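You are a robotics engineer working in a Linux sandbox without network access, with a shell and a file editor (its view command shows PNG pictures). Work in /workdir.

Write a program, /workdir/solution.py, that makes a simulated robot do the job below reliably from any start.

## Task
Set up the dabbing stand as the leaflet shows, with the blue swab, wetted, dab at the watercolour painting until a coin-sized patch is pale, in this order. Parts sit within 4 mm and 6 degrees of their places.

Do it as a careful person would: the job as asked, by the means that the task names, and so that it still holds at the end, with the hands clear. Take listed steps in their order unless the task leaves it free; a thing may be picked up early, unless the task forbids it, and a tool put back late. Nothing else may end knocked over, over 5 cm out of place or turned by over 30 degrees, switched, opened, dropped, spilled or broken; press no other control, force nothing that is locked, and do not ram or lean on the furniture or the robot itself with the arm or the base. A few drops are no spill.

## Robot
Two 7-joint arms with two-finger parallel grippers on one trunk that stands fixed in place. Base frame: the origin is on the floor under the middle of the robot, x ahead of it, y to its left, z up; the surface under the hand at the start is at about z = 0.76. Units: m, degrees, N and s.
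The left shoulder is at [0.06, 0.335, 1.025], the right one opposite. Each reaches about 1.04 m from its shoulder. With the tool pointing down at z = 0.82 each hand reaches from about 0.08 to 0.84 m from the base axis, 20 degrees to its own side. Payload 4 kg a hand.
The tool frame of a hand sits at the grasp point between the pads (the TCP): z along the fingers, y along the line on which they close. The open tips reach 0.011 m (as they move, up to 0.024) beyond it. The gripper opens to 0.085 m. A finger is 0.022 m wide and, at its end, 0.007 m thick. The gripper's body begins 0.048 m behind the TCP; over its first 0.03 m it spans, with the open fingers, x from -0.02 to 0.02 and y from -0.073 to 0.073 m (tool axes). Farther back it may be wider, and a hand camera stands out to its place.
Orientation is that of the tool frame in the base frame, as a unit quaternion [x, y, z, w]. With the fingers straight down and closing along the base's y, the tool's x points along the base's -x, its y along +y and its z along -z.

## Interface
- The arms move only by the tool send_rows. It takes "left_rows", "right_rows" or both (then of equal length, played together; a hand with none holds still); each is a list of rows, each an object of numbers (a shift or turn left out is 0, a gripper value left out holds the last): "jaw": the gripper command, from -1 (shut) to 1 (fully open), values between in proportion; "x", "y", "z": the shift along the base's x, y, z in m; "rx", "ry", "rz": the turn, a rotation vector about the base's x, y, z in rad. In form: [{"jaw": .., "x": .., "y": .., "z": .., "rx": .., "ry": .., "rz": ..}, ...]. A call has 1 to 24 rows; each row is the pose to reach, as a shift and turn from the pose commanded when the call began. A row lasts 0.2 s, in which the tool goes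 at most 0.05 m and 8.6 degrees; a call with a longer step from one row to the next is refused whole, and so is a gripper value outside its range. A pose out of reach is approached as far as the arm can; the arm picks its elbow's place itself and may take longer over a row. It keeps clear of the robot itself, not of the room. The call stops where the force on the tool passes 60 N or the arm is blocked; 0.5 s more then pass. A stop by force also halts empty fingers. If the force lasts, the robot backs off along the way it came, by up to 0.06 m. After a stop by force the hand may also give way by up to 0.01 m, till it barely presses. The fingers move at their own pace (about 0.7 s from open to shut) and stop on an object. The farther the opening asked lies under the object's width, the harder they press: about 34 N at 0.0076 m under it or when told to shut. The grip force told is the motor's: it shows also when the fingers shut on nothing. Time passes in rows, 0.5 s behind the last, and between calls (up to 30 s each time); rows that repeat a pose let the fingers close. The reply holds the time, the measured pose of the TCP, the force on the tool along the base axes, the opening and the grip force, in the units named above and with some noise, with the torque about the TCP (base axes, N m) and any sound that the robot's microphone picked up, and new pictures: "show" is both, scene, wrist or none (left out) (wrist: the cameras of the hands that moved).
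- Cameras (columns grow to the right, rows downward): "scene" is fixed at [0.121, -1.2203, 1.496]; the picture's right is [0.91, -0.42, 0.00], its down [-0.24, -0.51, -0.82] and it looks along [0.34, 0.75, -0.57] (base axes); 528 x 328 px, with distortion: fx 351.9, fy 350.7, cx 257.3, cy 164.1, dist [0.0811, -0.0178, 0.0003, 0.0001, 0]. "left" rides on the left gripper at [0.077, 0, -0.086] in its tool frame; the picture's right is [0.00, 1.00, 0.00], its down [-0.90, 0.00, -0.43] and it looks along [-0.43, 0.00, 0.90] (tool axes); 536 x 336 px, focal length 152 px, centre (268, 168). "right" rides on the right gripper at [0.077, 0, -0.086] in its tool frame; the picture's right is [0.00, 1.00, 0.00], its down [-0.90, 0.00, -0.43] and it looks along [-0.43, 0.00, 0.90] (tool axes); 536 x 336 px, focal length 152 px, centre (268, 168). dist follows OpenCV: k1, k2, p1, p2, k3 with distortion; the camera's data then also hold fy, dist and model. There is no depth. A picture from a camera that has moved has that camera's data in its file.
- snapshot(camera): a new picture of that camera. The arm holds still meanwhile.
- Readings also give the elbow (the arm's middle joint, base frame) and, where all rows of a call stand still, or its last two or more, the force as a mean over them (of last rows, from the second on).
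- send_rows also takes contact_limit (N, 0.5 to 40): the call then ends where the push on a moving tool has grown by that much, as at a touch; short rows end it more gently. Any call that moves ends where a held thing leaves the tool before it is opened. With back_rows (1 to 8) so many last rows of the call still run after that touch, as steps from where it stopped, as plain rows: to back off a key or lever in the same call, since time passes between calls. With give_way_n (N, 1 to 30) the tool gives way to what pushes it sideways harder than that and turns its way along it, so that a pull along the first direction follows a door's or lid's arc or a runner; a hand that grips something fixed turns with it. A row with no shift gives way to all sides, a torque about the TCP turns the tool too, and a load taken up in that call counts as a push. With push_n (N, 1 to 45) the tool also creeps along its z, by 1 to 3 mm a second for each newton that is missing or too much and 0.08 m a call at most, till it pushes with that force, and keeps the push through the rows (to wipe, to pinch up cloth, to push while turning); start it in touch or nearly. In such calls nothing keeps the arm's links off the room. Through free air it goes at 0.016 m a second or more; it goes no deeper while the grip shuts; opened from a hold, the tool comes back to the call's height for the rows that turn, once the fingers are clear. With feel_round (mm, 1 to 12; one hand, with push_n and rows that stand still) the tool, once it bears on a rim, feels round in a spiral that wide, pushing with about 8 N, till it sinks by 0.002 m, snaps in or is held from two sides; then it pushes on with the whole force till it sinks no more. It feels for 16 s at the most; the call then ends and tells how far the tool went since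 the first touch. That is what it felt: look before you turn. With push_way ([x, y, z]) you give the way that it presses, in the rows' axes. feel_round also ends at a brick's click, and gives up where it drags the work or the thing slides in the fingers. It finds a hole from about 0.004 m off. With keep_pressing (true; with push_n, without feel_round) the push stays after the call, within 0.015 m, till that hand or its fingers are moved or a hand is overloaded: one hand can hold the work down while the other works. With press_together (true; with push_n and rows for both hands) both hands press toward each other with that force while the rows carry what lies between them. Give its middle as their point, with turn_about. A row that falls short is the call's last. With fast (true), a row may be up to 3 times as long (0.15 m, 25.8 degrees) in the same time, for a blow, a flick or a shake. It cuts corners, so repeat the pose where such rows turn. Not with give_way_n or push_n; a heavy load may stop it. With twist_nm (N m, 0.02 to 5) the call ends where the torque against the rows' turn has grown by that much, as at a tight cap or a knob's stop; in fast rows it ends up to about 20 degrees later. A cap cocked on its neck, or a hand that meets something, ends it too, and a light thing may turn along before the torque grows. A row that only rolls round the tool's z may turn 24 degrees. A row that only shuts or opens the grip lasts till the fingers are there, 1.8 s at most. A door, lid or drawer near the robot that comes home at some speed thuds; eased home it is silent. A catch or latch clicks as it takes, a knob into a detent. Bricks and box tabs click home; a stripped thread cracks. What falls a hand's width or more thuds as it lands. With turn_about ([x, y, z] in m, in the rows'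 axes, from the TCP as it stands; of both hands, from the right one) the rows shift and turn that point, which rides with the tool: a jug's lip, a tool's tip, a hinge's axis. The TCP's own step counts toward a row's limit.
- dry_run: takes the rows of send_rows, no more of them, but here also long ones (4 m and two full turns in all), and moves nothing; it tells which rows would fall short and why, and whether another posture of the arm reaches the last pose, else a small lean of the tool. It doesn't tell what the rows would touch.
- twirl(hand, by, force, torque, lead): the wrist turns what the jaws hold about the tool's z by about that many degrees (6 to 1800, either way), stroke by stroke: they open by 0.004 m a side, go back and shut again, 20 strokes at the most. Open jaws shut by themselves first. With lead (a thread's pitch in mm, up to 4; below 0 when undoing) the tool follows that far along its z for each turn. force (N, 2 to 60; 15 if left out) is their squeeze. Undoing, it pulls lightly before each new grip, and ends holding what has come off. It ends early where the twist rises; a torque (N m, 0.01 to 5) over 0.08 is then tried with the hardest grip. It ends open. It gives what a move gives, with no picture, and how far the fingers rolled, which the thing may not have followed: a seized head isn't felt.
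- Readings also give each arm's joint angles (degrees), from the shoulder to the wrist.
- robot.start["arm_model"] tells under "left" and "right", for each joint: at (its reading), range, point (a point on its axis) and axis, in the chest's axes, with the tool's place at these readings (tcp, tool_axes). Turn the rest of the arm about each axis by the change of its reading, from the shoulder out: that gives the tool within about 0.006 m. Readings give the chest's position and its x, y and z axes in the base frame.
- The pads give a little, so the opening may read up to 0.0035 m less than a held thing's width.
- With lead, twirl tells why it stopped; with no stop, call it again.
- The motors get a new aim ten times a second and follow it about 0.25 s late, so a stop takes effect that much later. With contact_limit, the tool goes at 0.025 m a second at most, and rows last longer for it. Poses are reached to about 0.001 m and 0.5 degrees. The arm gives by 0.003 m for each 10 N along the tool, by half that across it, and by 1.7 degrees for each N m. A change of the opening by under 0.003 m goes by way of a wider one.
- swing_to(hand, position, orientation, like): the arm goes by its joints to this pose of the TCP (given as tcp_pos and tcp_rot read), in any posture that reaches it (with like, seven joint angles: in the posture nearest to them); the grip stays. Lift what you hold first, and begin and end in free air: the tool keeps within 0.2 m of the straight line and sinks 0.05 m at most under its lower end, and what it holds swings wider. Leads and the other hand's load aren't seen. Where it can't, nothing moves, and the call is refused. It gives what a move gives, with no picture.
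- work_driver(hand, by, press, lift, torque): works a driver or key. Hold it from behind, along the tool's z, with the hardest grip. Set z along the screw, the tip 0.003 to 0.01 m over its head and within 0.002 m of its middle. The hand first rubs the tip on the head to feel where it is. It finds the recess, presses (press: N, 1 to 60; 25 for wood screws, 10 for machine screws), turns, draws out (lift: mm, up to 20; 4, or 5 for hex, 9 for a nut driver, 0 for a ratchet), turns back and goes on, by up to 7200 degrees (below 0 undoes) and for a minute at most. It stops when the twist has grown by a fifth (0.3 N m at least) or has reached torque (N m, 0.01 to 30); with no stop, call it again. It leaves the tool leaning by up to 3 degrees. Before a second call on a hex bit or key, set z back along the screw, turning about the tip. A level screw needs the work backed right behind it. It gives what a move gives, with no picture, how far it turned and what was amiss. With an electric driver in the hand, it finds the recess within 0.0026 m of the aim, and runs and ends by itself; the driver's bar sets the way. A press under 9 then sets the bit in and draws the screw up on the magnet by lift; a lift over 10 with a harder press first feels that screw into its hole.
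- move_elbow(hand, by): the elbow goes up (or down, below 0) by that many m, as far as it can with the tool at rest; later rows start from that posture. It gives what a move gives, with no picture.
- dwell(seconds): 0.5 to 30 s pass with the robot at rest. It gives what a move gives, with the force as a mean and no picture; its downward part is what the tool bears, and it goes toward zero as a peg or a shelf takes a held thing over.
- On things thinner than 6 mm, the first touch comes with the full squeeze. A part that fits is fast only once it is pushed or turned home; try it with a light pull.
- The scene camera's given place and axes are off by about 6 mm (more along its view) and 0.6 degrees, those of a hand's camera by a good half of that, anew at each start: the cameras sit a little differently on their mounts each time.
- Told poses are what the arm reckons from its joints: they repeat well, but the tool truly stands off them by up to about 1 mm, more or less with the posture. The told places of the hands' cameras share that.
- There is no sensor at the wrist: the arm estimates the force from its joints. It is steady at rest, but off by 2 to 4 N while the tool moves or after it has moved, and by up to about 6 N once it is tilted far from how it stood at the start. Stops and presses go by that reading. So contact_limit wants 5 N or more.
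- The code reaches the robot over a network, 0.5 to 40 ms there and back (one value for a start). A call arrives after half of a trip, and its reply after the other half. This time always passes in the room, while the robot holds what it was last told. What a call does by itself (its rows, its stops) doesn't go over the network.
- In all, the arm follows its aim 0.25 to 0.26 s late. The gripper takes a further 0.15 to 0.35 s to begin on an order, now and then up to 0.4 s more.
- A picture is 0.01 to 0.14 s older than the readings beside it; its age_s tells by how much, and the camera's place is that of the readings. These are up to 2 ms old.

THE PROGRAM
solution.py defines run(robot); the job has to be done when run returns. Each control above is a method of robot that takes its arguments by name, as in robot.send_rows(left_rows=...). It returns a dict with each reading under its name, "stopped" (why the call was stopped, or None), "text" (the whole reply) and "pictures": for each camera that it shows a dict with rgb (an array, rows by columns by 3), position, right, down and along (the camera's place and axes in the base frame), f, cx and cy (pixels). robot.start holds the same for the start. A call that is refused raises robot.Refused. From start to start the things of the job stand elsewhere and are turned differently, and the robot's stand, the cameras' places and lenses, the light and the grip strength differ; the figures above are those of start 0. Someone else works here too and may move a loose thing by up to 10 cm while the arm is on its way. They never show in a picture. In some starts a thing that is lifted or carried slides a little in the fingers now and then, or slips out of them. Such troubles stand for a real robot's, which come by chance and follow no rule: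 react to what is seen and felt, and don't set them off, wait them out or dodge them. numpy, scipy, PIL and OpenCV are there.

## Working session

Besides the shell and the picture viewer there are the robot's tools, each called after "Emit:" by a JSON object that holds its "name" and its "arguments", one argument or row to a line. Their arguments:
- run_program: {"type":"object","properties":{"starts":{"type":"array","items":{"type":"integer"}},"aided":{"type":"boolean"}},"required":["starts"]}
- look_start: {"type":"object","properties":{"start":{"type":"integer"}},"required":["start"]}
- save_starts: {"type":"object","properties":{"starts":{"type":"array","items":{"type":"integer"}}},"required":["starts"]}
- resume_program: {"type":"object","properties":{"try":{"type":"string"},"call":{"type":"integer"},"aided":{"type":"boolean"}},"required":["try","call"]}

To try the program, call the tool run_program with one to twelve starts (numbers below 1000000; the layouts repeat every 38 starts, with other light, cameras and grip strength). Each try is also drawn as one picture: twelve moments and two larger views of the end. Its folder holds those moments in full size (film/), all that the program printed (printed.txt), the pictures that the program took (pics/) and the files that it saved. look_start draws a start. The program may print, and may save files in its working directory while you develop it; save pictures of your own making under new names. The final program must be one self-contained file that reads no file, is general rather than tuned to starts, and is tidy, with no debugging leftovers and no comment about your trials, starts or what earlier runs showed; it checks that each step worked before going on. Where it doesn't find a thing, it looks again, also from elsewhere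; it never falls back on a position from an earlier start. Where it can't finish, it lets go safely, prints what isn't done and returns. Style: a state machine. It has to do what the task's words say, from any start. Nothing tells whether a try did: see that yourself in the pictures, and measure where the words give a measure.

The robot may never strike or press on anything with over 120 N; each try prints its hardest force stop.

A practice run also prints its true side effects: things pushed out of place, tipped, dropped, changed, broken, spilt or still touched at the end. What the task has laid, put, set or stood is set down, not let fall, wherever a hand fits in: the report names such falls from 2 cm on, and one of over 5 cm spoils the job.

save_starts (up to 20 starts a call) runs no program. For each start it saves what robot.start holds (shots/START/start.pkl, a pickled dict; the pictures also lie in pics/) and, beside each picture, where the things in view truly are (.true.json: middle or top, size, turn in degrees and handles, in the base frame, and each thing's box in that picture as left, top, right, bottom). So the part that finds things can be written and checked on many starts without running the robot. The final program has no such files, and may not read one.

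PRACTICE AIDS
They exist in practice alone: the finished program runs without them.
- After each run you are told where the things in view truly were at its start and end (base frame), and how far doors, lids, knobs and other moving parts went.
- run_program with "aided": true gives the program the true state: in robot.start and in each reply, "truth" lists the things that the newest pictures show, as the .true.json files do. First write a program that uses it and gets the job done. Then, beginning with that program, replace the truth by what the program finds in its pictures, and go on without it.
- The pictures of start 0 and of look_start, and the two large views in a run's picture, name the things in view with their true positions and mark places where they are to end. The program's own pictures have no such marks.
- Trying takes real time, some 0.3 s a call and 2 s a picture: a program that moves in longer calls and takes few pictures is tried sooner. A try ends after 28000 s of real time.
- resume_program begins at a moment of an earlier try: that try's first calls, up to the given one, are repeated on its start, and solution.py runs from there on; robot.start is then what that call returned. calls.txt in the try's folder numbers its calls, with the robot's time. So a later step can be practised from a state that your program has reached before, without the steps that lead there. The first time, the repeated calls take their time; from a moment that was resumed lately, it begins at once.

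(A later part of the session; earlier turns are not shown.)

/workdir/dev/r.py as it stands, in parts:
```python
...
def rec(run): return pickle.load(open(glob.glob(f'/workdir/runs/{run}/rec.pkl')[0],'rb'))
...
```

Emit:
{"name": "run_program", "arguments": {
  "starts": [13,7,12,16,4,6],
  "aided": true
}}

```text
start 13: the program ran to its end; ended at 190 s after 97 calls; force stops 0; side effects: none; picture: runs/020_start13/film.png
truly, at the start (base frame, m): stone dabbing stand middle [0.487, -0.102, 0.772], turned -90.0 degrees; pink blotting block middle [0.373, -0.2, 0.774], turned -115.0 degrees; yellow rinse cup middle [0.359, -0.087, 0.782], turned -21.0 degrees; blue water cup middle [0.478, 0.142, 0.788], turned -36.0 degrees; black swab pot middle [0.373, 0.058, 0.78], turned 45.0 degrees; watercolour painting middle [0.729, -0.172, 0.761], its own corners [[0.627, -0.024, 0.76], [0.627, -0.32, 0.76], [0.83, -0.32, 0.76], [0.83, -0.024, 0.76]], 100% lying open; bottom strip of masking tape middle [0.627, -0.106, 0.76], its own corners [[0.615, -0.016, 0.76], [0.615, -0.196, 0.76], [0.639, -0.195, 0.761], [0.638, -0.016, 0.76]], 100% lying open; blue cup board middle [0.471, 0.141, 0.765], turned -80.0 degrees; yellow cup board middle [0.43, -0.319, 0.765], turned -91.0 degrees; folded paper towel middle [0.643, -0.288, 0.763], its own corners [[0.567, -0.341, 0.761], [0.638, -0.384, 0.761], [0.636, -0.382, 0.761], [0.566, -0.34, 0.761]], 35% lying open; pencil sketch of a flower middle [0.705, -0.316, 0.76], its own corners [[0.578, -0.186, 0.76], [0.545, -0.398, 0.76], [0.83, -0.447, 0.76], [0.869, -0.229, 0.76]], 100% lying open
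truly, at the end (base frame, m): stone dabbing stand middle [0.487, -0.102, 0.772], turned -90.0 degrees; pink blotting block middle [0.373, -0.2, 0.774], turned -115.0 degrees; yellow rinse cup middle [0.359, -0.087, 0.782], turned -21.0 degrees; blue water cup middle [0.478, 0.142, 0.788], turned -36.0 degrees; black swab pot middle [0.373, 0.058, 0.78], turned 45.0 degrees; blue swab middle [0.62, -0.124, 0.797], turned -154.0 degrees; watercolour painting middle [0.729, -0.172, 0.761], its own corners [[0.627, -0.024, 0.76], [0.627, -0.32, 0.76], [0.83, -0.32, 0.76], [0.83, -0.024, 0.76]], 100% lying open; used cotton swab middle [0.699, -0.061, 0.765], turned -62.0 degrees; bottom strip of masking tape middle [0.627, -0.106, 0.76], its own corners [[0.615, -0.016, 0.76], [0.615, -0.196, 0.76], [0.639, -0.195, 0.761], [0.638, -0.016, 0.76]], 100% lying open; left strip of masking tape middle [0.744, -0.026, 0.761], its own corners [[0.616, -0.014, 0.76], [0.616, -0.039, 0.76], [0.867, -0.036, 0.76], [0.876, -0.013, 0.76]], 100% lying open; right strip of masking tape middle [0.728, -0.176, 0.761], its own corners [[0.628, -0.166, 0.76], [0.628, -0.189, 0.761], [0.828, -0.187, 0.761], [0.829, -0.164, 0.76]], 100% lying open; top strip of masking tape middle [0.83, -0.098, 0.76], its own corners [[0.818, -0.013, 0.76], [0.819, -0.18, 0.761], [0.841, -0.188, 0.76], [0.843, -0.012, 0.76]], 100% lying open; watercolour paint box middle [0.753, 0.059, 0.767], turned -89.0 degrees; folded paper towel middle [0.643, -0.288, 0.763], its own corners [[0.567, -0.341, 0.761], [0.638, -0.384, 0.761], [0.636, -0.382, 0.761], [0.566, -0.34, 0.761]], 35% lying open; dimpled rinse jar middle [0.885, -0.091, 0.81], turned -78.0 degrees; pencil sketch of a flower middle [0.705, -0.316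, 0.76], its own corners [[0.578, -0.186, 0.76], [0.545, -0.398, 0.76], [0.83, -0.447, 0.76], [0.869, -0.229, 0.76]], 100% lying open
truly, parts that move: paint box lid turns from 0 (shut) to 180 (open) degrees: 180 at the start, 180 to 180 on the way, 180 at the end
feel [0.0017 0.0019 0.    ] True 40 swab [0.757, 0.36, 0.803] 0 rel [ 0.0467  0.0097 -0.0636] w 0.04
feel [-0.0016  0.0021  0.    ] True 59 swab [0.752, 0.359, 0.803] 0 rel [ 0.0462  0.0098 -0.0637] w 0.04
The swab has left the fingers.
dropped 3 74 swab [0.62, -0.124, 0.797] 1 rel [ 0.0114 -0.0076 -0.1013] w 0.03
  ! recover_swab 86 the swab lies out of the hand's reach
  ! recover_swab 98 the swab lies out of the hand's reach

start 7: the program ran to its end; ended at 193 s after 101 calls; force stops 0; side effects: none; picture: runs/020_start7/film.png
truly, at the start (base frame, m): stone dabbing stand middle [0.48, -0.223, 0.772], turned -92.0 degrees; pink blotting block middle [0.346, -0.441, 0.78], turned 39.0 degrees; yellow rinse cup middle [0.352, -0.296, 0.782], turned 32.0 degrees; blue water cup middle [0.448, -0.003, 0.788], turned -35.0 degrees; black swab pot middle [0.349, -0.197, 0.78], turned 51.0 degrees; watercolour painting middle [0.729, -0.272, 0.761], its own corners [[0.627, -0.124, 0.76], [0.627, -0.42, 0.76], [0.83, -0.42, 0.76], [0.83, -0.124, 0.76]], 100% lying open; blue cup board middle [0.437, -0.026, 0.765], turned -89.0 degrees; yellow cup board middle [0.401, -0.441, 0.765], turned -103.0 degrees; folded paper towel middle [0.643, -0.388, 0.763], its own corners [[0.567, -0.441, 0.761], [0.638, -0.484, 0.761], [0.636, -0.482, 0.761], [0.566, -0.44, 0.761]], 35% lying open; pencil sketch of a flower middle [0.705, -0.416, 0.76], its own corners [[0.578, -0.286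, 0.76], [0.545, -0.498, 0.76], [0.83, -0.547, 0.76], [0.869, -0.329, 0.76]], 100% lying open
truly, at the end (base frame, m): stone dabbing stand middle [0.48, -0.223, 0.772], turned -92.0 degrees; pink blotting block middle [0.346, -0.441, 0.78], turned 39.0 degrees; yellow rinse cup middle [0.352, -0.296, 0.782], turned 32.0 degrees; blue water cup middle [0.448, -0.003, 0.788], turned -35.0 degrees; black swab pot middle [0.349, -0.197, 0.78], turned 51.0 degrees; blue swab middle [0.716, 0.022, 0.774], turned 168.0 degrees; watercolour painting middle [0.729, -0.272, 0.761], its own corners [[0.627, -0.124, 0.76], [0.627, -0.42, 0.76], [0.83, -0.42, 0.76], [0.83, -0.124, 0.76]], 100% lying open; round brush no. 6 middle [0.761, 0.02, 0.77], turned -1.0 degrees; watercolour paint box middle [0.753, -0.041, 0.767], turned -89.0 degrees; paint box lid middle [0.75, 0.111, 0.763], turned to 180.0 degrees (shut 0.0, open 180.0); left strip of masking tape middle [0.744, -0.126, 0.761], its own corners [[0.616, -0.114, 0.76], [0.616, -0.139, 0.76], [0.867, -0.136, 0.76], [0.876, -0.113, 0.76]], 100% lying open; used cotton swab middle [0.699, -0.161, 0.765], turned -62.0 degrees; stone swab holder middle [0.77, 0.243, 0.772], turned -93.0 degrees; top strip of masking tape middle [0.83, -0.198, 0.76], its own corners [[0.818, -0.113, 0.76], [0.819, -0.28, 0.761], [0.841, -0.288, 0.76], [0.843, -0.112, 0.76]], 100% lying open; dimpled rinse jar middle [0.885, -0.191, 0.81], turned -78.0 degrees; bottom strip of masking tape middle [0.627, -0.206, 0.76], its own corners [[0.615, -0.116, 0.76], [0.615, -0.296, 0.76], [0.639, -0.295, 0.761], [0.638, -0.116, 0.76]], 100% lying open
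truly, parts that move: paint box lid turns from 0 (shut) to 180 (open) degrees: 180 at the start, 180 to 180 on the way, 180 at the end
feel [ 0.002  -0.0016  0.    ] True 40 swab [0.77, 0.245, 0.803] 0 rel [ 0.0452  0.0012 -0.0637] w 0.04
feel [-0.0023 -0.0012  0.    ] True 59 swab [0.77, 0.242, 0.803] 0 rel [ 0.045   0.0013 -0.0645] w 0.04
The swab has left the fingers.
dropped 2 74 swab [0.716, 0.022, 0.774] 89 rel [ 0.018   0.0328 -0.1229] w 0.03
  ! recover_swab 88 the swab lies out of the hand's reach
  ! recover_swab 102 the swab lies out of the hand's reach

start 12: the program ran to its end; ended at 187 s after 100 calls; force stops 0; side effects: none; picture: runs/020_start12/film.png
truly, at the start (base frame, m): stone dabbing stand middle [0.431, -0.046, 0.772], turned -16.0 degrees; pink blotting block middle [0.309, -0.23, 0.774], turned 153.0 degrees; yellow rinse cup middle [0.42, -0.426, 0.782], turned 141.0 degrees; blue water cup middle [0.483, 0.16, 0.788], turned -18.0 degrees; black swab pot middle [0.455, -0.206, 0.78], turned 84.0 degrees; watercolour painting middle [0.729, -0.172, 0.761], its own corners [[0.627, -0.023, 0.76], [0.627, -0.32, 0.76], [0.83, -0.32, 0.76], [0.83, -0.023, 0.76]], 100% lying open; blue cup board middle [0.468, 0.165, 0.765], turned -70.0 degrees; yellow cup board middle [0.427, -0.311, 0.765], turned -90.0 degrees; folded paper towel middle [0.643, -0.288, 0.763], its own corners [[0.567, -0.341, 0.761], [0.638, -0.383, 0.761], [0.636, -0.382, 0.761], [0.566, -0.34, 0.761]], 35% lying open; pencil sketch of a flower middle [0.706, -0.316, 0.76], its own corners [[0.578, -0.186, 0.76], [0.545, -0.398, 0.76], [0.83, -0.447, 0.76], [0.869, -0.229, 0.76]], 100% lying open; paint box lid middle [0.75, 0.211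, 0.763], turned to 180.0 degrees (shut 0.0, open 180.0)
truly, at the end (base frame, m): stone dabbing stand middle [0.431, -0.046, 0.772], turned -16.0 degrees; pink blotting block middle [0.309, -0.23, 0.774], turned 153.0 degrees; yellow rinse cup middle [0.42, -0.426, 0.782], turned 141.0 degrees; blue water cup middle [0.483, 0.16, 0.788], turned -18.0 degrees; black swab pot middle [0.455, -0.206, 0.78], turned 84.0 degrees; blue swab middle [0.728, -0.172, 0.798], turned -129.0 degrees; watercolour painting middle [0.729, -0.172, 0.761], its own corners [[0.627, -0.023, 0.76], [0.627, -0.32, 0.76], [0.83, -0.32, 0.76], [0.83, -0.023, 0.76]], 100% lying open; used cotton swab middle [0.699, -0.061, 0.765], turned -62.0 degrees; bottom strip of masking tape middle [0.627, -0.106, 0.76], its own corners [[0.615, -0.015, 0.76], [0.615, -0.196, 0.76], [0.639, -0.195, 0.761], [0.638, -0.015, 0.76]], 100% lying open; left strip of masking tape middle [0.744, -0.026, 0.761], its own corners [[0.616, -0.014, 0.76], [0.616, -0.039, 0.76], [0.867, -0.036, 0.76], [0.876, -0.013, 0.76]], 100% lying open; right strip of masking tape middle [0.728, -0.176, 0.761], its own corners [[0.628, -0.166, 0.76], [0.628, -0.189, 0.761], [0.828, -0.186, 0.761], [0.829, -0.164, 0.76]], 100% lying open; watercolour paint box middle [0.753, 0.059, 0.767], turned -89.0 degrees; top strip of masking tape middle [0.83, -0.098, 0.76], its own corners [[0.818, -0.013, 0.76], [0.819, -0.18, 0.761], [0.841, -0.188, 0.76], [0.843, -0.012, 0.76]], 100% lying open; dimpled rinse jar middle [0.885, -0.091, 0.81], turned -78.0 degrees; round brush no. 6 middle [0.761, 0.12, 0.77], turned -1.0 degrees; faceted jar of clean water middle [0.892, -0.186, 0.81], turned -78.0 degrees
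truly, parts that move: paint box lid turns from 0 (shut) to 180 (open) degrees: 180 at the start, 180 to 180 on the way, 180 at the end; mister's pump head slides from 0 (shut) to 5 (open) mm: -0 at the start, -0 to -0 on the way, -0 at the end
feel [ 0.002  -0.0017  0.    ] True 40 swab [0.755, 0.361, 0.803] 0 rel [ 0.0437  0.0084 -0.0643] w 0.0399
feel [-0.0019 -0.0017  0.    ] True 59 swab [0.756, 0.362, 0.803] 0 rel [ 0.0436  0.0093 -0.0636] w 0.0399
The swab has left the fingers.
dropped 1 74 swab [0.728, -0.172, 0.798] 3 rel [ 0.0099 -0.0052 -0.1002] w 0.03
  ! recover_swab 90 the swab lies out of the hand's reach
  ! recover_swab 101 the swab lies out of the hand's reach

start 16: the program ran to its end; ended at 165 s after 77 calls; force stops 0; side effects: none; picture: runs/020_start16/film.png
truly, at the start (base frame, m): stone dabbing stand middle [0.433, -0.113, 0.772], turned -78.0 degrees; pink blotting block middle [0.39, -0.451, 0.774], turned -85.0 degrees; yellow rinse cup middle [0.295, -0.195, 0.782], turned -71.0 degrees; blue water cup middle [0.457, 0.121, 0.788], turned -81.0 degrees; black swab pot middle [0.401, 0.078, 0.786], turned 40.0 degrees; watercolour painting middle [0.679, -0.172, 0.761], its own corners [[0.577, -0.024, 0.76], [0.577, -0.32, 0.76], [0.78, -0.32, 0.76], [0.78, -0.024, 0.76]], 100% lying open; blue cup board middle [0.416, 0.114, 0.765], turned -81.0 degrees; paint box lid middle [0.7, 0.211, 0.763], turned to 180.0 degrees (shut 0.0, open 180.0); stone swab holder middle [0.685, 0.336, 0.772], turned -73.0 degrees; round brush no. 6 middle [0.711, 0.12, 0.77], turned -1.0 degrees; yellow cup board middle [0.38, -0.32, 0.765], turned -90.0 degrees; watercolour paint box middle [0.703, 0.059, 0.767],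 turned -89.0 degrees; folded paper towel middle [0.593, -0.288, 0.763], its own corners [[0.517, -0.341, 0.761], [0.588, -0.383, 0.761], [0.586, -0.382, 0.761], [0.516, -0.34, 0.761]], 35% lying open; bottom strip of masking tape middle [0.577, -0.106, 0.76], its own corners [[0.565, -0.016, 0.76], [0.565, -0.196, 0.76], [0.589, -0.195, 0.761], [0.588, -0.016, 0.76]], 100% lying open; left strip of masking tape middle [0.694, -0.026, 0.761], its own corners [[0.566, -0.014, 0.76], [0.566, -0.039, 0.76], [0.817, -0.036, 0.76], [0.826, -0.013, 0.76]], 100% lying open; used cotton swab middle [0.649, -0.061, 0.765], turned -62.0 degrees
truly, at the end (base frame, m): stone dabbing stand middle [0.433, -0.113, 0.772], turned -78.0 degrees; pink blotting block middle [0.39, -0.451, 0.774], turned -85.0 degrees; yellow rinse cup middle [0.295, -0.195, 0.782], turned -71.0 degrees; blue water cup middle [0.457, 0.121, 0.788], turned -81.0 degrees; black swab pot middle [0.401, 0.078, 0.786], turned 40.0 degrees; watercolour painting middle [0.679, -0.172, 0.761], its own corners [[0.577, -0.024, 0.76], [0.577, -0.32, 0.76], [0.78, -0.32, 0.76], [0.78, -0.024, 0.76]], 100% lying open; folded paper towel middle [0.593, -0.288, 0.763], its own corners [[0.517, -0.341, 0.761], [0.588, -0.383, 0.761], [0.586, -0.382, 0.761], [0.516, -0.34, 0.761]], 35% lying open; bottom strip of masking tape middle [0.577, -0.106, 0.76], its own corners [[0.565, -0.016, 0.76], [0.565, -0.196, 0.76], [0.589, -0.195, 0.761], [0.588, -0.016, 0.76]], 100% lying open; pencil sketch of a flower middle [0.655, -0.316, 0.76], its own corners [[0.528, -0.186, 0.76], [0.495, -0.398, 0.76], [0.78, -0.447, 0.76], [0.819, -0.229, 0.76]], 100% lying open; right strip of masking tape middle [0.678, -0.176, 0.761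], its own corners [[0.578, -0.166, 0.76], [0.578, -0.189, 0.761], [0.778, -0.187, 0.761], [0.779, -0.164, 0.76]], 100% lying open; yellow cup board middle [0.38, -0.32, 0.765], turned -90.0 degrees; used cotton swab middle [0.649, -0.061, 0.765], turned -62.0 degrees; left strip of masking tape middle [0.694, -0.026, 0.761], its own corners [[0.566, -0.014, 0.76], [0.566, -0.039, 0.76], [0.817, -0.036, 0.76], [0.826, -0.013, 0.76]], 100% lying open; top strip of masking tape middle [0.78, -0.098, 0.76], its own corners [[0.768, -0.013, 0.76], [0.769, -0.18, 0.761], [0.791, -0.188, 0.76], [0.793, -0.012, 0.76]], 100% lying open; dabbing stand leaflet middle [0.582, -0.666, 0.893], turned -87.0 degrees; faceted jar of clean water middle [0.842, -0.187, 0.81], turned -78.0 degrees
truly, parts that move: paint box lid turns from 0 (shut) to 180 (open) degrees: 180 at the start, 180 to 180 on the way, 180 at the end; mister's pump head slides from 0 (shut) to 5 (open) mm: -0 at the start, -0 to -0 on the way, -0 at the end
feel [ 0.0005 -0.0026  0.    ] True 40 swab [0.685, 0.34, 0.803] 0 rel [ 0.0451  0.0078 -0.0639] w 0.04
  ! return_swab 52 stopped in row 5 (left hand): the held thing left the tool; the commanded pose is now the measured one
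feel [-0.0001 -0.0026  0.    ] False 53 swab [0.731, 0.349, 0.776] 112 rel [ 0.0564  0.0127 -0.1214] w 0.0
The swab has left the fingers.
dropped 1 58 swab [0.731, 0.349, 0.776] 112 rel [ 0.0623  0.5157 -0.1218] w 0.03
  ! recover_swab 68 the swab is nowhere to be seen
  ! recover_swab 78 the swab is nowhere to be seen

start 4: the program crashed; ended at 151 s after 58 calls; force stops 0; side effects: none; picture: runs/020_start4/film.png
truly, at the start (base frame, m): stone dabbing stand middle [0.405, -0.059, 0.772], turned -106.0 degrees; pink blotting block middle [0.411, -0.375, 0.774], turned -72.0 degrees; yellow rinse cup middle [0.443, -0.261, 0.788], turned 131.0 degrees; blue water cup middle [0.472, 0.17, 0.788], turned 52.0 degrees; black swab pot middle [0.398, 0.127, 0.786], turned -145.0 degrees; watercolour painting middle [0.729, -0.122, 0.761], its own corners [[0.627, 0.026, 0.76], [0.627, -0.27, 0.76], [0.83, -0.27, 0.76], [0.83, 0.026, 0.76]], 100% lying open; blue cup board middle [0.457, 0.167, 0.765], turned -84.0 degrees; stone swab holder middle [0.733, 0.383, 0.772], turned -77.0 degrees; paint box lid middle [0.75, 0.261, 0.763], turned to 180.0 degrees (shut 0.0, open 180.0); painting rag middle [0.647, 0.558, 0.761], its own corners [[0.529, 0.676, 0.761], [0.536, 0.439, 0.761], [0.757, 0.444, 0.761], [0.75, 0.681, 0.761]], 100% lying open; yellow cup board middle [0.43, -0.27, 0.765], turned -90.0 degrees; round brush no. 6 middle [0.761, 0.17, 0.77], turned -1.0 degrees; bottom strip of masking tape middle [0.627, -0.056, 0.76], its own corners [[0.615, 0.034, 0.76], [0.615, -0.146, 0.76], [0.639, -0.145, 0.761], [0.638, 0.034, 0.76]], 100% lying open; watercolour paint box middle [0.753, 0.109, 0.767], turned -89.0 degrees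; folded paper towel middle [0.643, -0.238, 0.763], its own corners [[0.567, -0.291, 0.761], [0.638, -0.334, 0.761], [0.636, -0.332, 0.761], [0.566, -0.29, 0.761]], 35% lying open; used cotton swab middle [0.699, -0.011, 0.765], turned -62.0 degrees
truly, at the end (base frame, m): stone dabbing stand middle [0.405, -0.059, 0.772], turned -106.0 degrees; pink blotting block middle [0.411, -0.375, 0.774], turned -72.0 degrees; yellow rinse cup middle [0.443, -0.261, 0.788], turned 131.0 degrees; blue water cup middle [0.472, 0.17, 0.788], turned 52.0 degrees; black swab pot middle [0.398, 0.127, 0.786], turned -145.0 degrees; blue swab middle [0.618, -0.071, 0.876], turned -97.0 degrees; watercolour painting middle [0.729, -0.122, 0.761], its own corners [[0.627, 0.026, 0.76], [0.627, -0.27, 0.76], [0.83, -0.27, 0.76], [0.83, 0.026, 0.76]], 100% lying open; bottom strip of masking tape middle [0.627, -0.056, 0.76], its own corners [[0.615, 0.034, 0.76], [0.615, -0.146, 0.76], [0.639, -0.145, 0.761], [0.638, 0.034, 0.76]], 100% lying open; used cotton swab middle [0.699, -0.011, 0.765], turned -62.0 degrees; left strip of masking tape middle [0.744, 0.024, 0.761], its own corners [[0.616, 0.036, 0.76], [0.616, 0.011, 0.76], [0.867, 0.014, 0.76], [0.876, 0.037, 0.76]], 100% lying open; folded paper towel middle [0.643, -0.238, 0.763], its own corners [[0.567, -0.291, 0.761], [0.638, -0.334, 0.761], [0.636, -0.332, 0.761], [0.566, -0.29, 0.761]], 35% lying open; watercolour paint box middle [0.753, 0.109, 0.767], turned -89.0 degrees; pencil sketch of a flower middle [0.705, -0.266, 0.76], its own corners [[0.578, -0.136, 0.76], [0.545, -0.348, 0.76], [0.83, -0.397, 0.76], [0.869, -0.179, 0.76]], 100% lying open; yellow cup board middle [0.43, -0.27, 0.765], turned -90.0 degrees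; blue cup board middle [0.457, 0.167, 0.765], turned -84.0 degrees; round brush no. 6 middle [0.761, 0.17, 0.77], turned -1.0 degrees
truly, parts that move: paint box lid turns from 0 (shut) to 180 (open) degrees: 180 at the start, 180 to 180 on the way, 180 at the end
feel [-0.0018  0.0019  0.    ] True 40 swab [0.73, 0.382, 0.803] 0 rel [ 0.0457  0.0114 -0.063 ] w 0.04
  ! return_swab 56 the swab doesn't go into its holder
feel [0.0024 0.0009 0.    ] False 57 swab [0.732, 0.383, 0.821] 2 rel [ 0.0126  0.0033 -0.0156] w 0.0028
Traceback (most recent call last):
  File "solution.py", line 1385, in run
    j.carry_swab(spots[k],0.8); j.left.grip(0.03); j.decide(); sw(f'dropped {k}')
    ~~~~~~~~~~~~^^^^^^^^^^^^^^
  File "solution.py", line 1190, in carry_swab
    return arm.go(risen, stance, look=look)
           ~~~~~~^^^^^^^^^^^^^^^^^^^^^^^^^^
  File "solution.py", line 598, in go
    return self.follow(way(self.aim, goals, step), **options)
           ~~~~~~~~~~~^^^^^^^^^^^^^^^^^^^^^^^^^^^^^^^^^^^^^^^
  File "solution.py", line 593, in follow
    raise Setback(self.reply["stopped"] or f"the {self.hand} hand fell short")
<run_path>.Setback: the left hand fell short

start 6: the program ran to its end; ended at 181 s after 95 calls; force stops 0; side effects: none; picture: runs/020_start6/film.png
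truly, at the start (base frame, m): stone dabbing stand middle [0.43, -0.21, 0.772], turned -86.0 degrees; pink blotting block middle [0.289, -0.239, 0.774], turned 7.0 degrees; yellow rinse cup middle [0.357, -0.436, 0.788], turned -61.0 degrees; blue water cup middle [0.489, 0.034, 0.788], turned 129.0 degrees; black swab pot middle [0.387, 0.104, 0.786], turned 159.0 degrees; blue swab middle [0.715, 0.24, 0.803], turned -95.0 degrees; watercolour painting middle [0.679, -0.272, 0.761], its own corners [[0.577, -0.124, 0.76], [0.577, -0.42, 0.76], [0.78, -0.42, 0.76], [0.78, -0.124, 0.76]], 100% lying open; yellow cup board middle [0.384, -0.432, 0.765], turned -80.0 degrees; bottom strip of masking tape middle [0.577, -0.206, 0.76], its own corners [[0.565, -0.116, 0.76], [0.565, -0.296, 0.76], [0.589, -0.295, 0.761], [0.588, -0.116, 0.76]], 100% lying open; folded paper towel middle [0.593, -0.388, 0.763], its own corners [[0.517, -0.441, 0.761], [0.588, -0.483, 0.761], [0.586, -0.482, 0.761], [0.516, -0.44, 0.761]], 35% lying open; blue cup board middle [0.442, 0.064, 0.765], turned -96.0 degrees; pencil sketch of a flower middle [0.655, -0.416, 0.76], its own corners [[0.528, -0.286, 0.76], [0.495, -0.498, 0.76], [0.78, -0.547, 0.76], [0.819, -0.329, 0.76]], 100% lying open; paint box lid middle [0.7, 0.111, 0.763], turned to 180.0 degrees (shut 0.0, open 180.0); round brush no. 6 middle [0.711, 0.02, 0.77], turned -1.0 degrees; stone swab holder middle [0.715, 0.24, 0.772], turned -95.0 degrees
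truly, at the end (base frame, m): stone dabbing stand middle [0.43, -0.21, 0.772], turned -86.0 degrees; pink blotting block middle [0.289, -0.239, 0.774], turned 7.0 degrees; yellow rinse cup middle [0.357, -0.436, 0.788], turned -61.0 degrees; blue water cup middle [0.489, 0.034, 0.788], turned 129.0 degrees; black swab pot middle [0.387, 0.104, 0.786], turned 159.0 degrees; blue swab middle [0.679, -0.272, 0.798], turned -148.0 degrees; watercolour painting middle [0.679, -0.272, 0.761], its own corners [[0.577, -0.124, 0.76], [0.577, -0.42, 0.76], [0.78, -0.42, 0.76], [0.78, -0.124, 0.76]], 100% lying open; used cotton swab middle [0.649, -0.161, 0.765], turned -62.0 degrees; left strip of masking tape middle [0.694, -0.126, 0.761], its own corners [[0.566, -0.114, 0.76], [0.566, -0.139, 0.76], [0.817, -0.136, 0.76], [0.826, -0.113, 0.76]], 100% lying open; bottom strip of masking tape middle [0.577, -0.206, 0.76], its own corners [[0.565, -0.116, 0.76], [0.565, -0.296, 0.76], [0.589, -0.295, 0.761], [0.588, -0.116, 0.76]], 100% lying open; watercolour paint box middle [0.703, -0.041, 0.767], turned -89.0 degrees; right strip of masking tape middle [0.678, -0.276, 0.761], its own corners [[0.578, -0.266, 0.76], [0.578, -0.289, 0.761], [0.778, -0.287, 0.761], [0.779, -0.264, 0.76]], 100% lying open; top strip of masking tape middle [0.78, -0.198, 0.76], its own corners [[0.768, -0.113, 0.76], [0.769, -0.28, 0.761], [0.791, -0.288, 0.76], [0.793, -0.112, 0.76]], 100% lying open; round brush no. 6 middle [0.711, 0.02, 0.77], turned -1.0 degrees; dimpled rinse jar middle [0.835, -0.191, 0.81], turned -78.0 degrees; faceted jar of clean water middle [0.842, -0.287, 0.81], turned -78.0 degrees
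truly, parts that move: paint box lid turns from 0 (shut) to 180 (open) degrees: 180 at the start, 180 to 180 on the way, 180 at the end; mister's pump head slides from 0 (shut) to 5 (open) mm: -0 at the start, -0 to -0 on the way, -0 at the end
feel [-0.0008 -0.0025  0.    ] True 40 swab [0.718, 0.242, 0.803] 0 rel [ 0.0442  0.002  -0.0649] w 0.04
feel [-0.0026  0.      0.    ] True 59 swab [0.722, 0.241, 0.803] 6 rel [ 0.049   0.0018 -0.0645] w 0.04
The swab has left the fingers.
dropped 1 74 swab [0.679, -0.272, 0.798] 0 rel [ 0.0097 -0.0067 -0.0994] w 0.0299
  ! recover_swab 85 the swab lies out of the hand's reach
  ! recover_swab 96 the swab lies out of the hand's reach
```

```bash
cd /workdir/dev
python3 r.py 020_start16 45 54 | cut -c1-200; python3 r.py 020_start4 53 57| cut -c1-200; python3 r.py 020_start13 34 39| cut -c1-200; python3 r.py 020_start7 76 88| cut -c1-190; python3 - <<'E'
from r import *
for run in ['020_start13','020_start4','020_start6']:
    for c in rec(run)['calls']:
        if 'push_n' in c[2]: print(run,c[4][:260].replace('\n',' '))
E
```

```text
45 102s take_swab/swab_in_holder/look l [0.6449 0.3338 0.8664] y10 t34.8 w0.0400 F [ 1. -1. -1.]   
      fit swab_in_holder swab holder 2 [0.6861 0.3405 0.784 ] 17.0 m0.95 v1.00 err [1.1093 0.5467 0.    ] -90.0
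46 105s take_swab/close_on_swab/go l [0.6398 0.3324 0.8177] y10 t35.9 w0.0200 F [-1. -4. -2.] {'contact_limit': 8}  
47 108s take_swab/close_on_swab/go l [0.6739 0.3384 0.8186] y10 t35.9 w0.0200 F [-0. -1. -2.] {'contact_limit': 6}  
48 110s take_swab/close_on_swab/grip l [0.6739 0.3386 0.8186] y10 t35.9 w0.0029 F [ 1. -2. -2.] {'contact_limit': 40}  
49 111s take_swab/go l [0.6739 0.3386 0.8487] y10 t35.9 w0.0029 F [ 2. -3. -2.]   
50 dry attempt/return_swab/carry_swab/can_pass every row is in reach
51 114s attempt/return_swab/carry_swab/go l [0.6747 0.3364 0.8974] y10 t35.1 w0.0000 F [ 1. -3. -2.]  5 (left hand): the held thing left the tool; the commanded pose is now the measured one 
52 114s sw/look l [0.6746 0.3363 0.8974] y10 t35.1 w0.0000 F [-0. -3. -3.] {'contact_limit': 40}  
53 dry _run_module_as_main/_run_code/carry_swab/can_pass every row is in reach
54 118s carry_swab/go l [ 0.6691 -0.1662  0.8974] y-29 t35.2 w0.0000 F [ 1.  0. -2.]   
53 128s attempt/return_swab/go l [0.7192 0.3793 0.8406] y14 t35.1 w0.0028 F [-0. -1.  0.] {'contact_limit': 7}  
54 130s attempt/return_swab/go l [0.7193 0.3797 0.837 ] y14 t35.1 w0.0028 F [-1. -0.  1.] {'contact_limit': 6} 6 (left hand): the force on the tool changed by as much as was asked; the commanded pose 
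55 147s attempt/return_swab l [0.7195 0.3796 0.8366] y14 t35.4 w0.0028 F [ 2. -3.  7.] {'push_n': 6, 'feel_round': 4, 'push_way': [0, 0, -1]}  
56 148s sw/look l [0.7194 0.3797 0.8366] y14 t35.4 w0.0028 F [ 2. -3.  7.] {'contact_limit': 40}  
57 dry _run_module_as_main/_run_code/carry_swab/can_pass every row is in reach
34 77s attempt/return_swab/go l [0.7481 0.3607 0.8404] y12 t35.1 w0.0024 F [1. 0. 1.] {'contact_limit': 7}  
35 79s attempt/return_swab/go l [0.7473 0.3611 0.8362] y12 t35.1 w0.0024 F [ 1.  1. -0.] {'contact_limit': 6} 7 (left hand): the force on the tool changed by as much as was asked; the commanded pose n
36 86s attempt/return_swab l [0.744  0.3578 0.8183] y12 t35.6 w0.0024 F [1. 0. 1.] {'push_n': 6, 'feel_round': 4, 'push_way': [0, 0, -1]} 3 (left hand): it sank and bears again, or is held from two si
37 87s attempt/return_swab/grip l [0.7441 0.3578 0.8183] y12 t35.6 w0.0400 F [ 1. -0. -0.] {'contact_limit': 40}  
38 89s attempt/return_swab/look l [0.7104 0.3503 0.8673] y12 t35.6 w0.0400 F [ 1.  0. -1.]   
39 90s sw/look l [0.7103 0.3503 0.8666] y12 t35.6 w0.0400 F [ 0. -0. -0.] {'contact_limit': 40}  
76 161s recover_swab/find_swab/use/go_home l [0.4002 0.2202 1.1002] y0 t0.1 w0.0300 F [ 1.  0. -0.]   
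77 164s attempt/recover_swab/find_swab/look l [ 0.7055 -0.0124  0.8993] y2 t9.9 w0.0853 F [ 2. -0. -2.]   
78 166s attempt/recover_swab/find_swab/look l [ 0.6522 -0.0548  0.9008] y-7 t10.0 w0.0853 F [ 2. -1. -1.]   
79 168s attempt/recover_swab/find_swab/look l [ 0.6151 -0.1405  0.8997] y-7 t10.0 w0.0853 F [ 2. -0. -0.]   
80 170s attempt/recover_swab/find_swab/look l [0.7094 0.1157 0.9002] y12 t10.1 w0.0853 F [ 1. -1. -1.]   
81 172s attempt/recover_swab/find_swab/look l [0.6647 0.0346 0.9   ] y5 t10.1 w0.0853 F [ 1. -0. -1.]   
82 174s attempt/recover_swab/find_swab/look l [0.7273 0.0307 0.8998] y5 t10.0 w0.0853 F [ 1. -1. -1.]   
83 dry _run_code/attempt/recover_swab/can_pass left hand would fall short: row 4, 5, 6, 7, 8 (row 4: joint 4 at its end (1 is at the shoulder); short by 0.01
84 dry _run_code/attempt/recover_swab/can_pass left hand would fall short: row 4, 5, 6, 7, 8 (row 4: joint 4 at its end (1 is at the shoulder); short by 0.00
85 dry _run_code/attempt/recover_swab/can_pass left hand would fall short: row 4, 5, 6, 7, 8 (row 4: joint 4 at its end (1 is at the shoulder); short by 0.01
86 dry _run_code/attempt/recover_swab/can_pass left hand would fall short: row 4, 5, 6, 7, 8 (row 4: joint 4 at its end (1 is at the shoulder); short by 0.00
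87 dry _run_code/attempt/recover_swab/can_pass left hand would fall short: row 4, 5, 6, 7, 8 (row 4: joint 3, 4, 5, 6 at its end (1 is at the shoulder); shor
88 176s use/go_home/withdraw/go l [0.7137 0.0379 0.951 ] y5 t10.1 w0.0853 F [ 1. -0. -2.]   
020_start13 clock: 85.6 left_tcp_pos: [0.744, 0.3578, 0.8183] left_tcp_rot: [-0.102, 0.947, 0.033, 0.304] left_contact_force: [0.6, 0.0, 0.6] left_mean force: [-0.92, 0.45, 4.63] left_ft_torque: [-0.02, 0.19, 0.21] left_grip_width: 0.0024 left_grasp_force: 28.8 left_joint
020_start13 clock: 125.8 left_tcp_pos: [0.7393, 0.3569, 0.8183] left_tcp_rot: [-0.1, 0.947, 0.036, 0.304] left_contact_force: [0.1, -0.4, 1.4] left_mean force: [-0.35, 0.08, 4.86] left_ft_torque: [0.19, 0.17, 0.07] left_grip_width: 0.0024 left_grasp_force: 29.2 left_joint
020_start4 clock: 96.7 left_tcp_pos: [0.7182, 0.3787, 0.8181] left_tcp_rot: [-0.114, 0.946, 0.037, 0.302] left_contact_force: [-0.9, -0.4, 1.0] left_mean force: [-0.63, -0.97, 5.88] left_ft_torque: [0.02, 0.0, 0.17] left_grip_width: 0.0028 left_grasp_force: 23.4 left_joi
020_start4 clock: 146.8 left_tcp_pos: [0.7195, 0.3796, 0.8366] left_tcp_rot: [-0.115, 0.946, 0.034, 0.302] left_contact_force: [2.2, -2.7, 7.3] left_mean force: [0.07, -1.32, 6.64] left_ft_torque: [-0.07, 0.13, 0.1] left_grip_width: 0.0028 left_grasp_force: 23.5 left_joi
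020_start6 clock: 83.9 left_tcp_pos: [0.708, 0.2409, 0.8189] left_tcp_rot: [-0.01, 0.954, 0.006, 0.3] left_contact_force: [-0.7, 2.0, 0.8] left_mean force: [-2.88, 0.86, 4.26] left_ft_torque: [-0.28, -0.07, 0.25] left_grip_width: 0.0029 left_grasp_force: 27.1 left_joint 
020_start6 clock: 122.6 left_tcp_pos: [0.7077, 0.2406, 0.8191] left_tcp_rot: [-0.016, 0.953, 0.003, 0.303] left_contact_force: [-0.3, 1.4, -1.4] left_mean force: [-3.31, 1.4, 3.79] left_ft_torque: [-0.32, -0.39, 0.19] left_grip_width: 0.0024 left_grasp_force: 27.0 left_j
```

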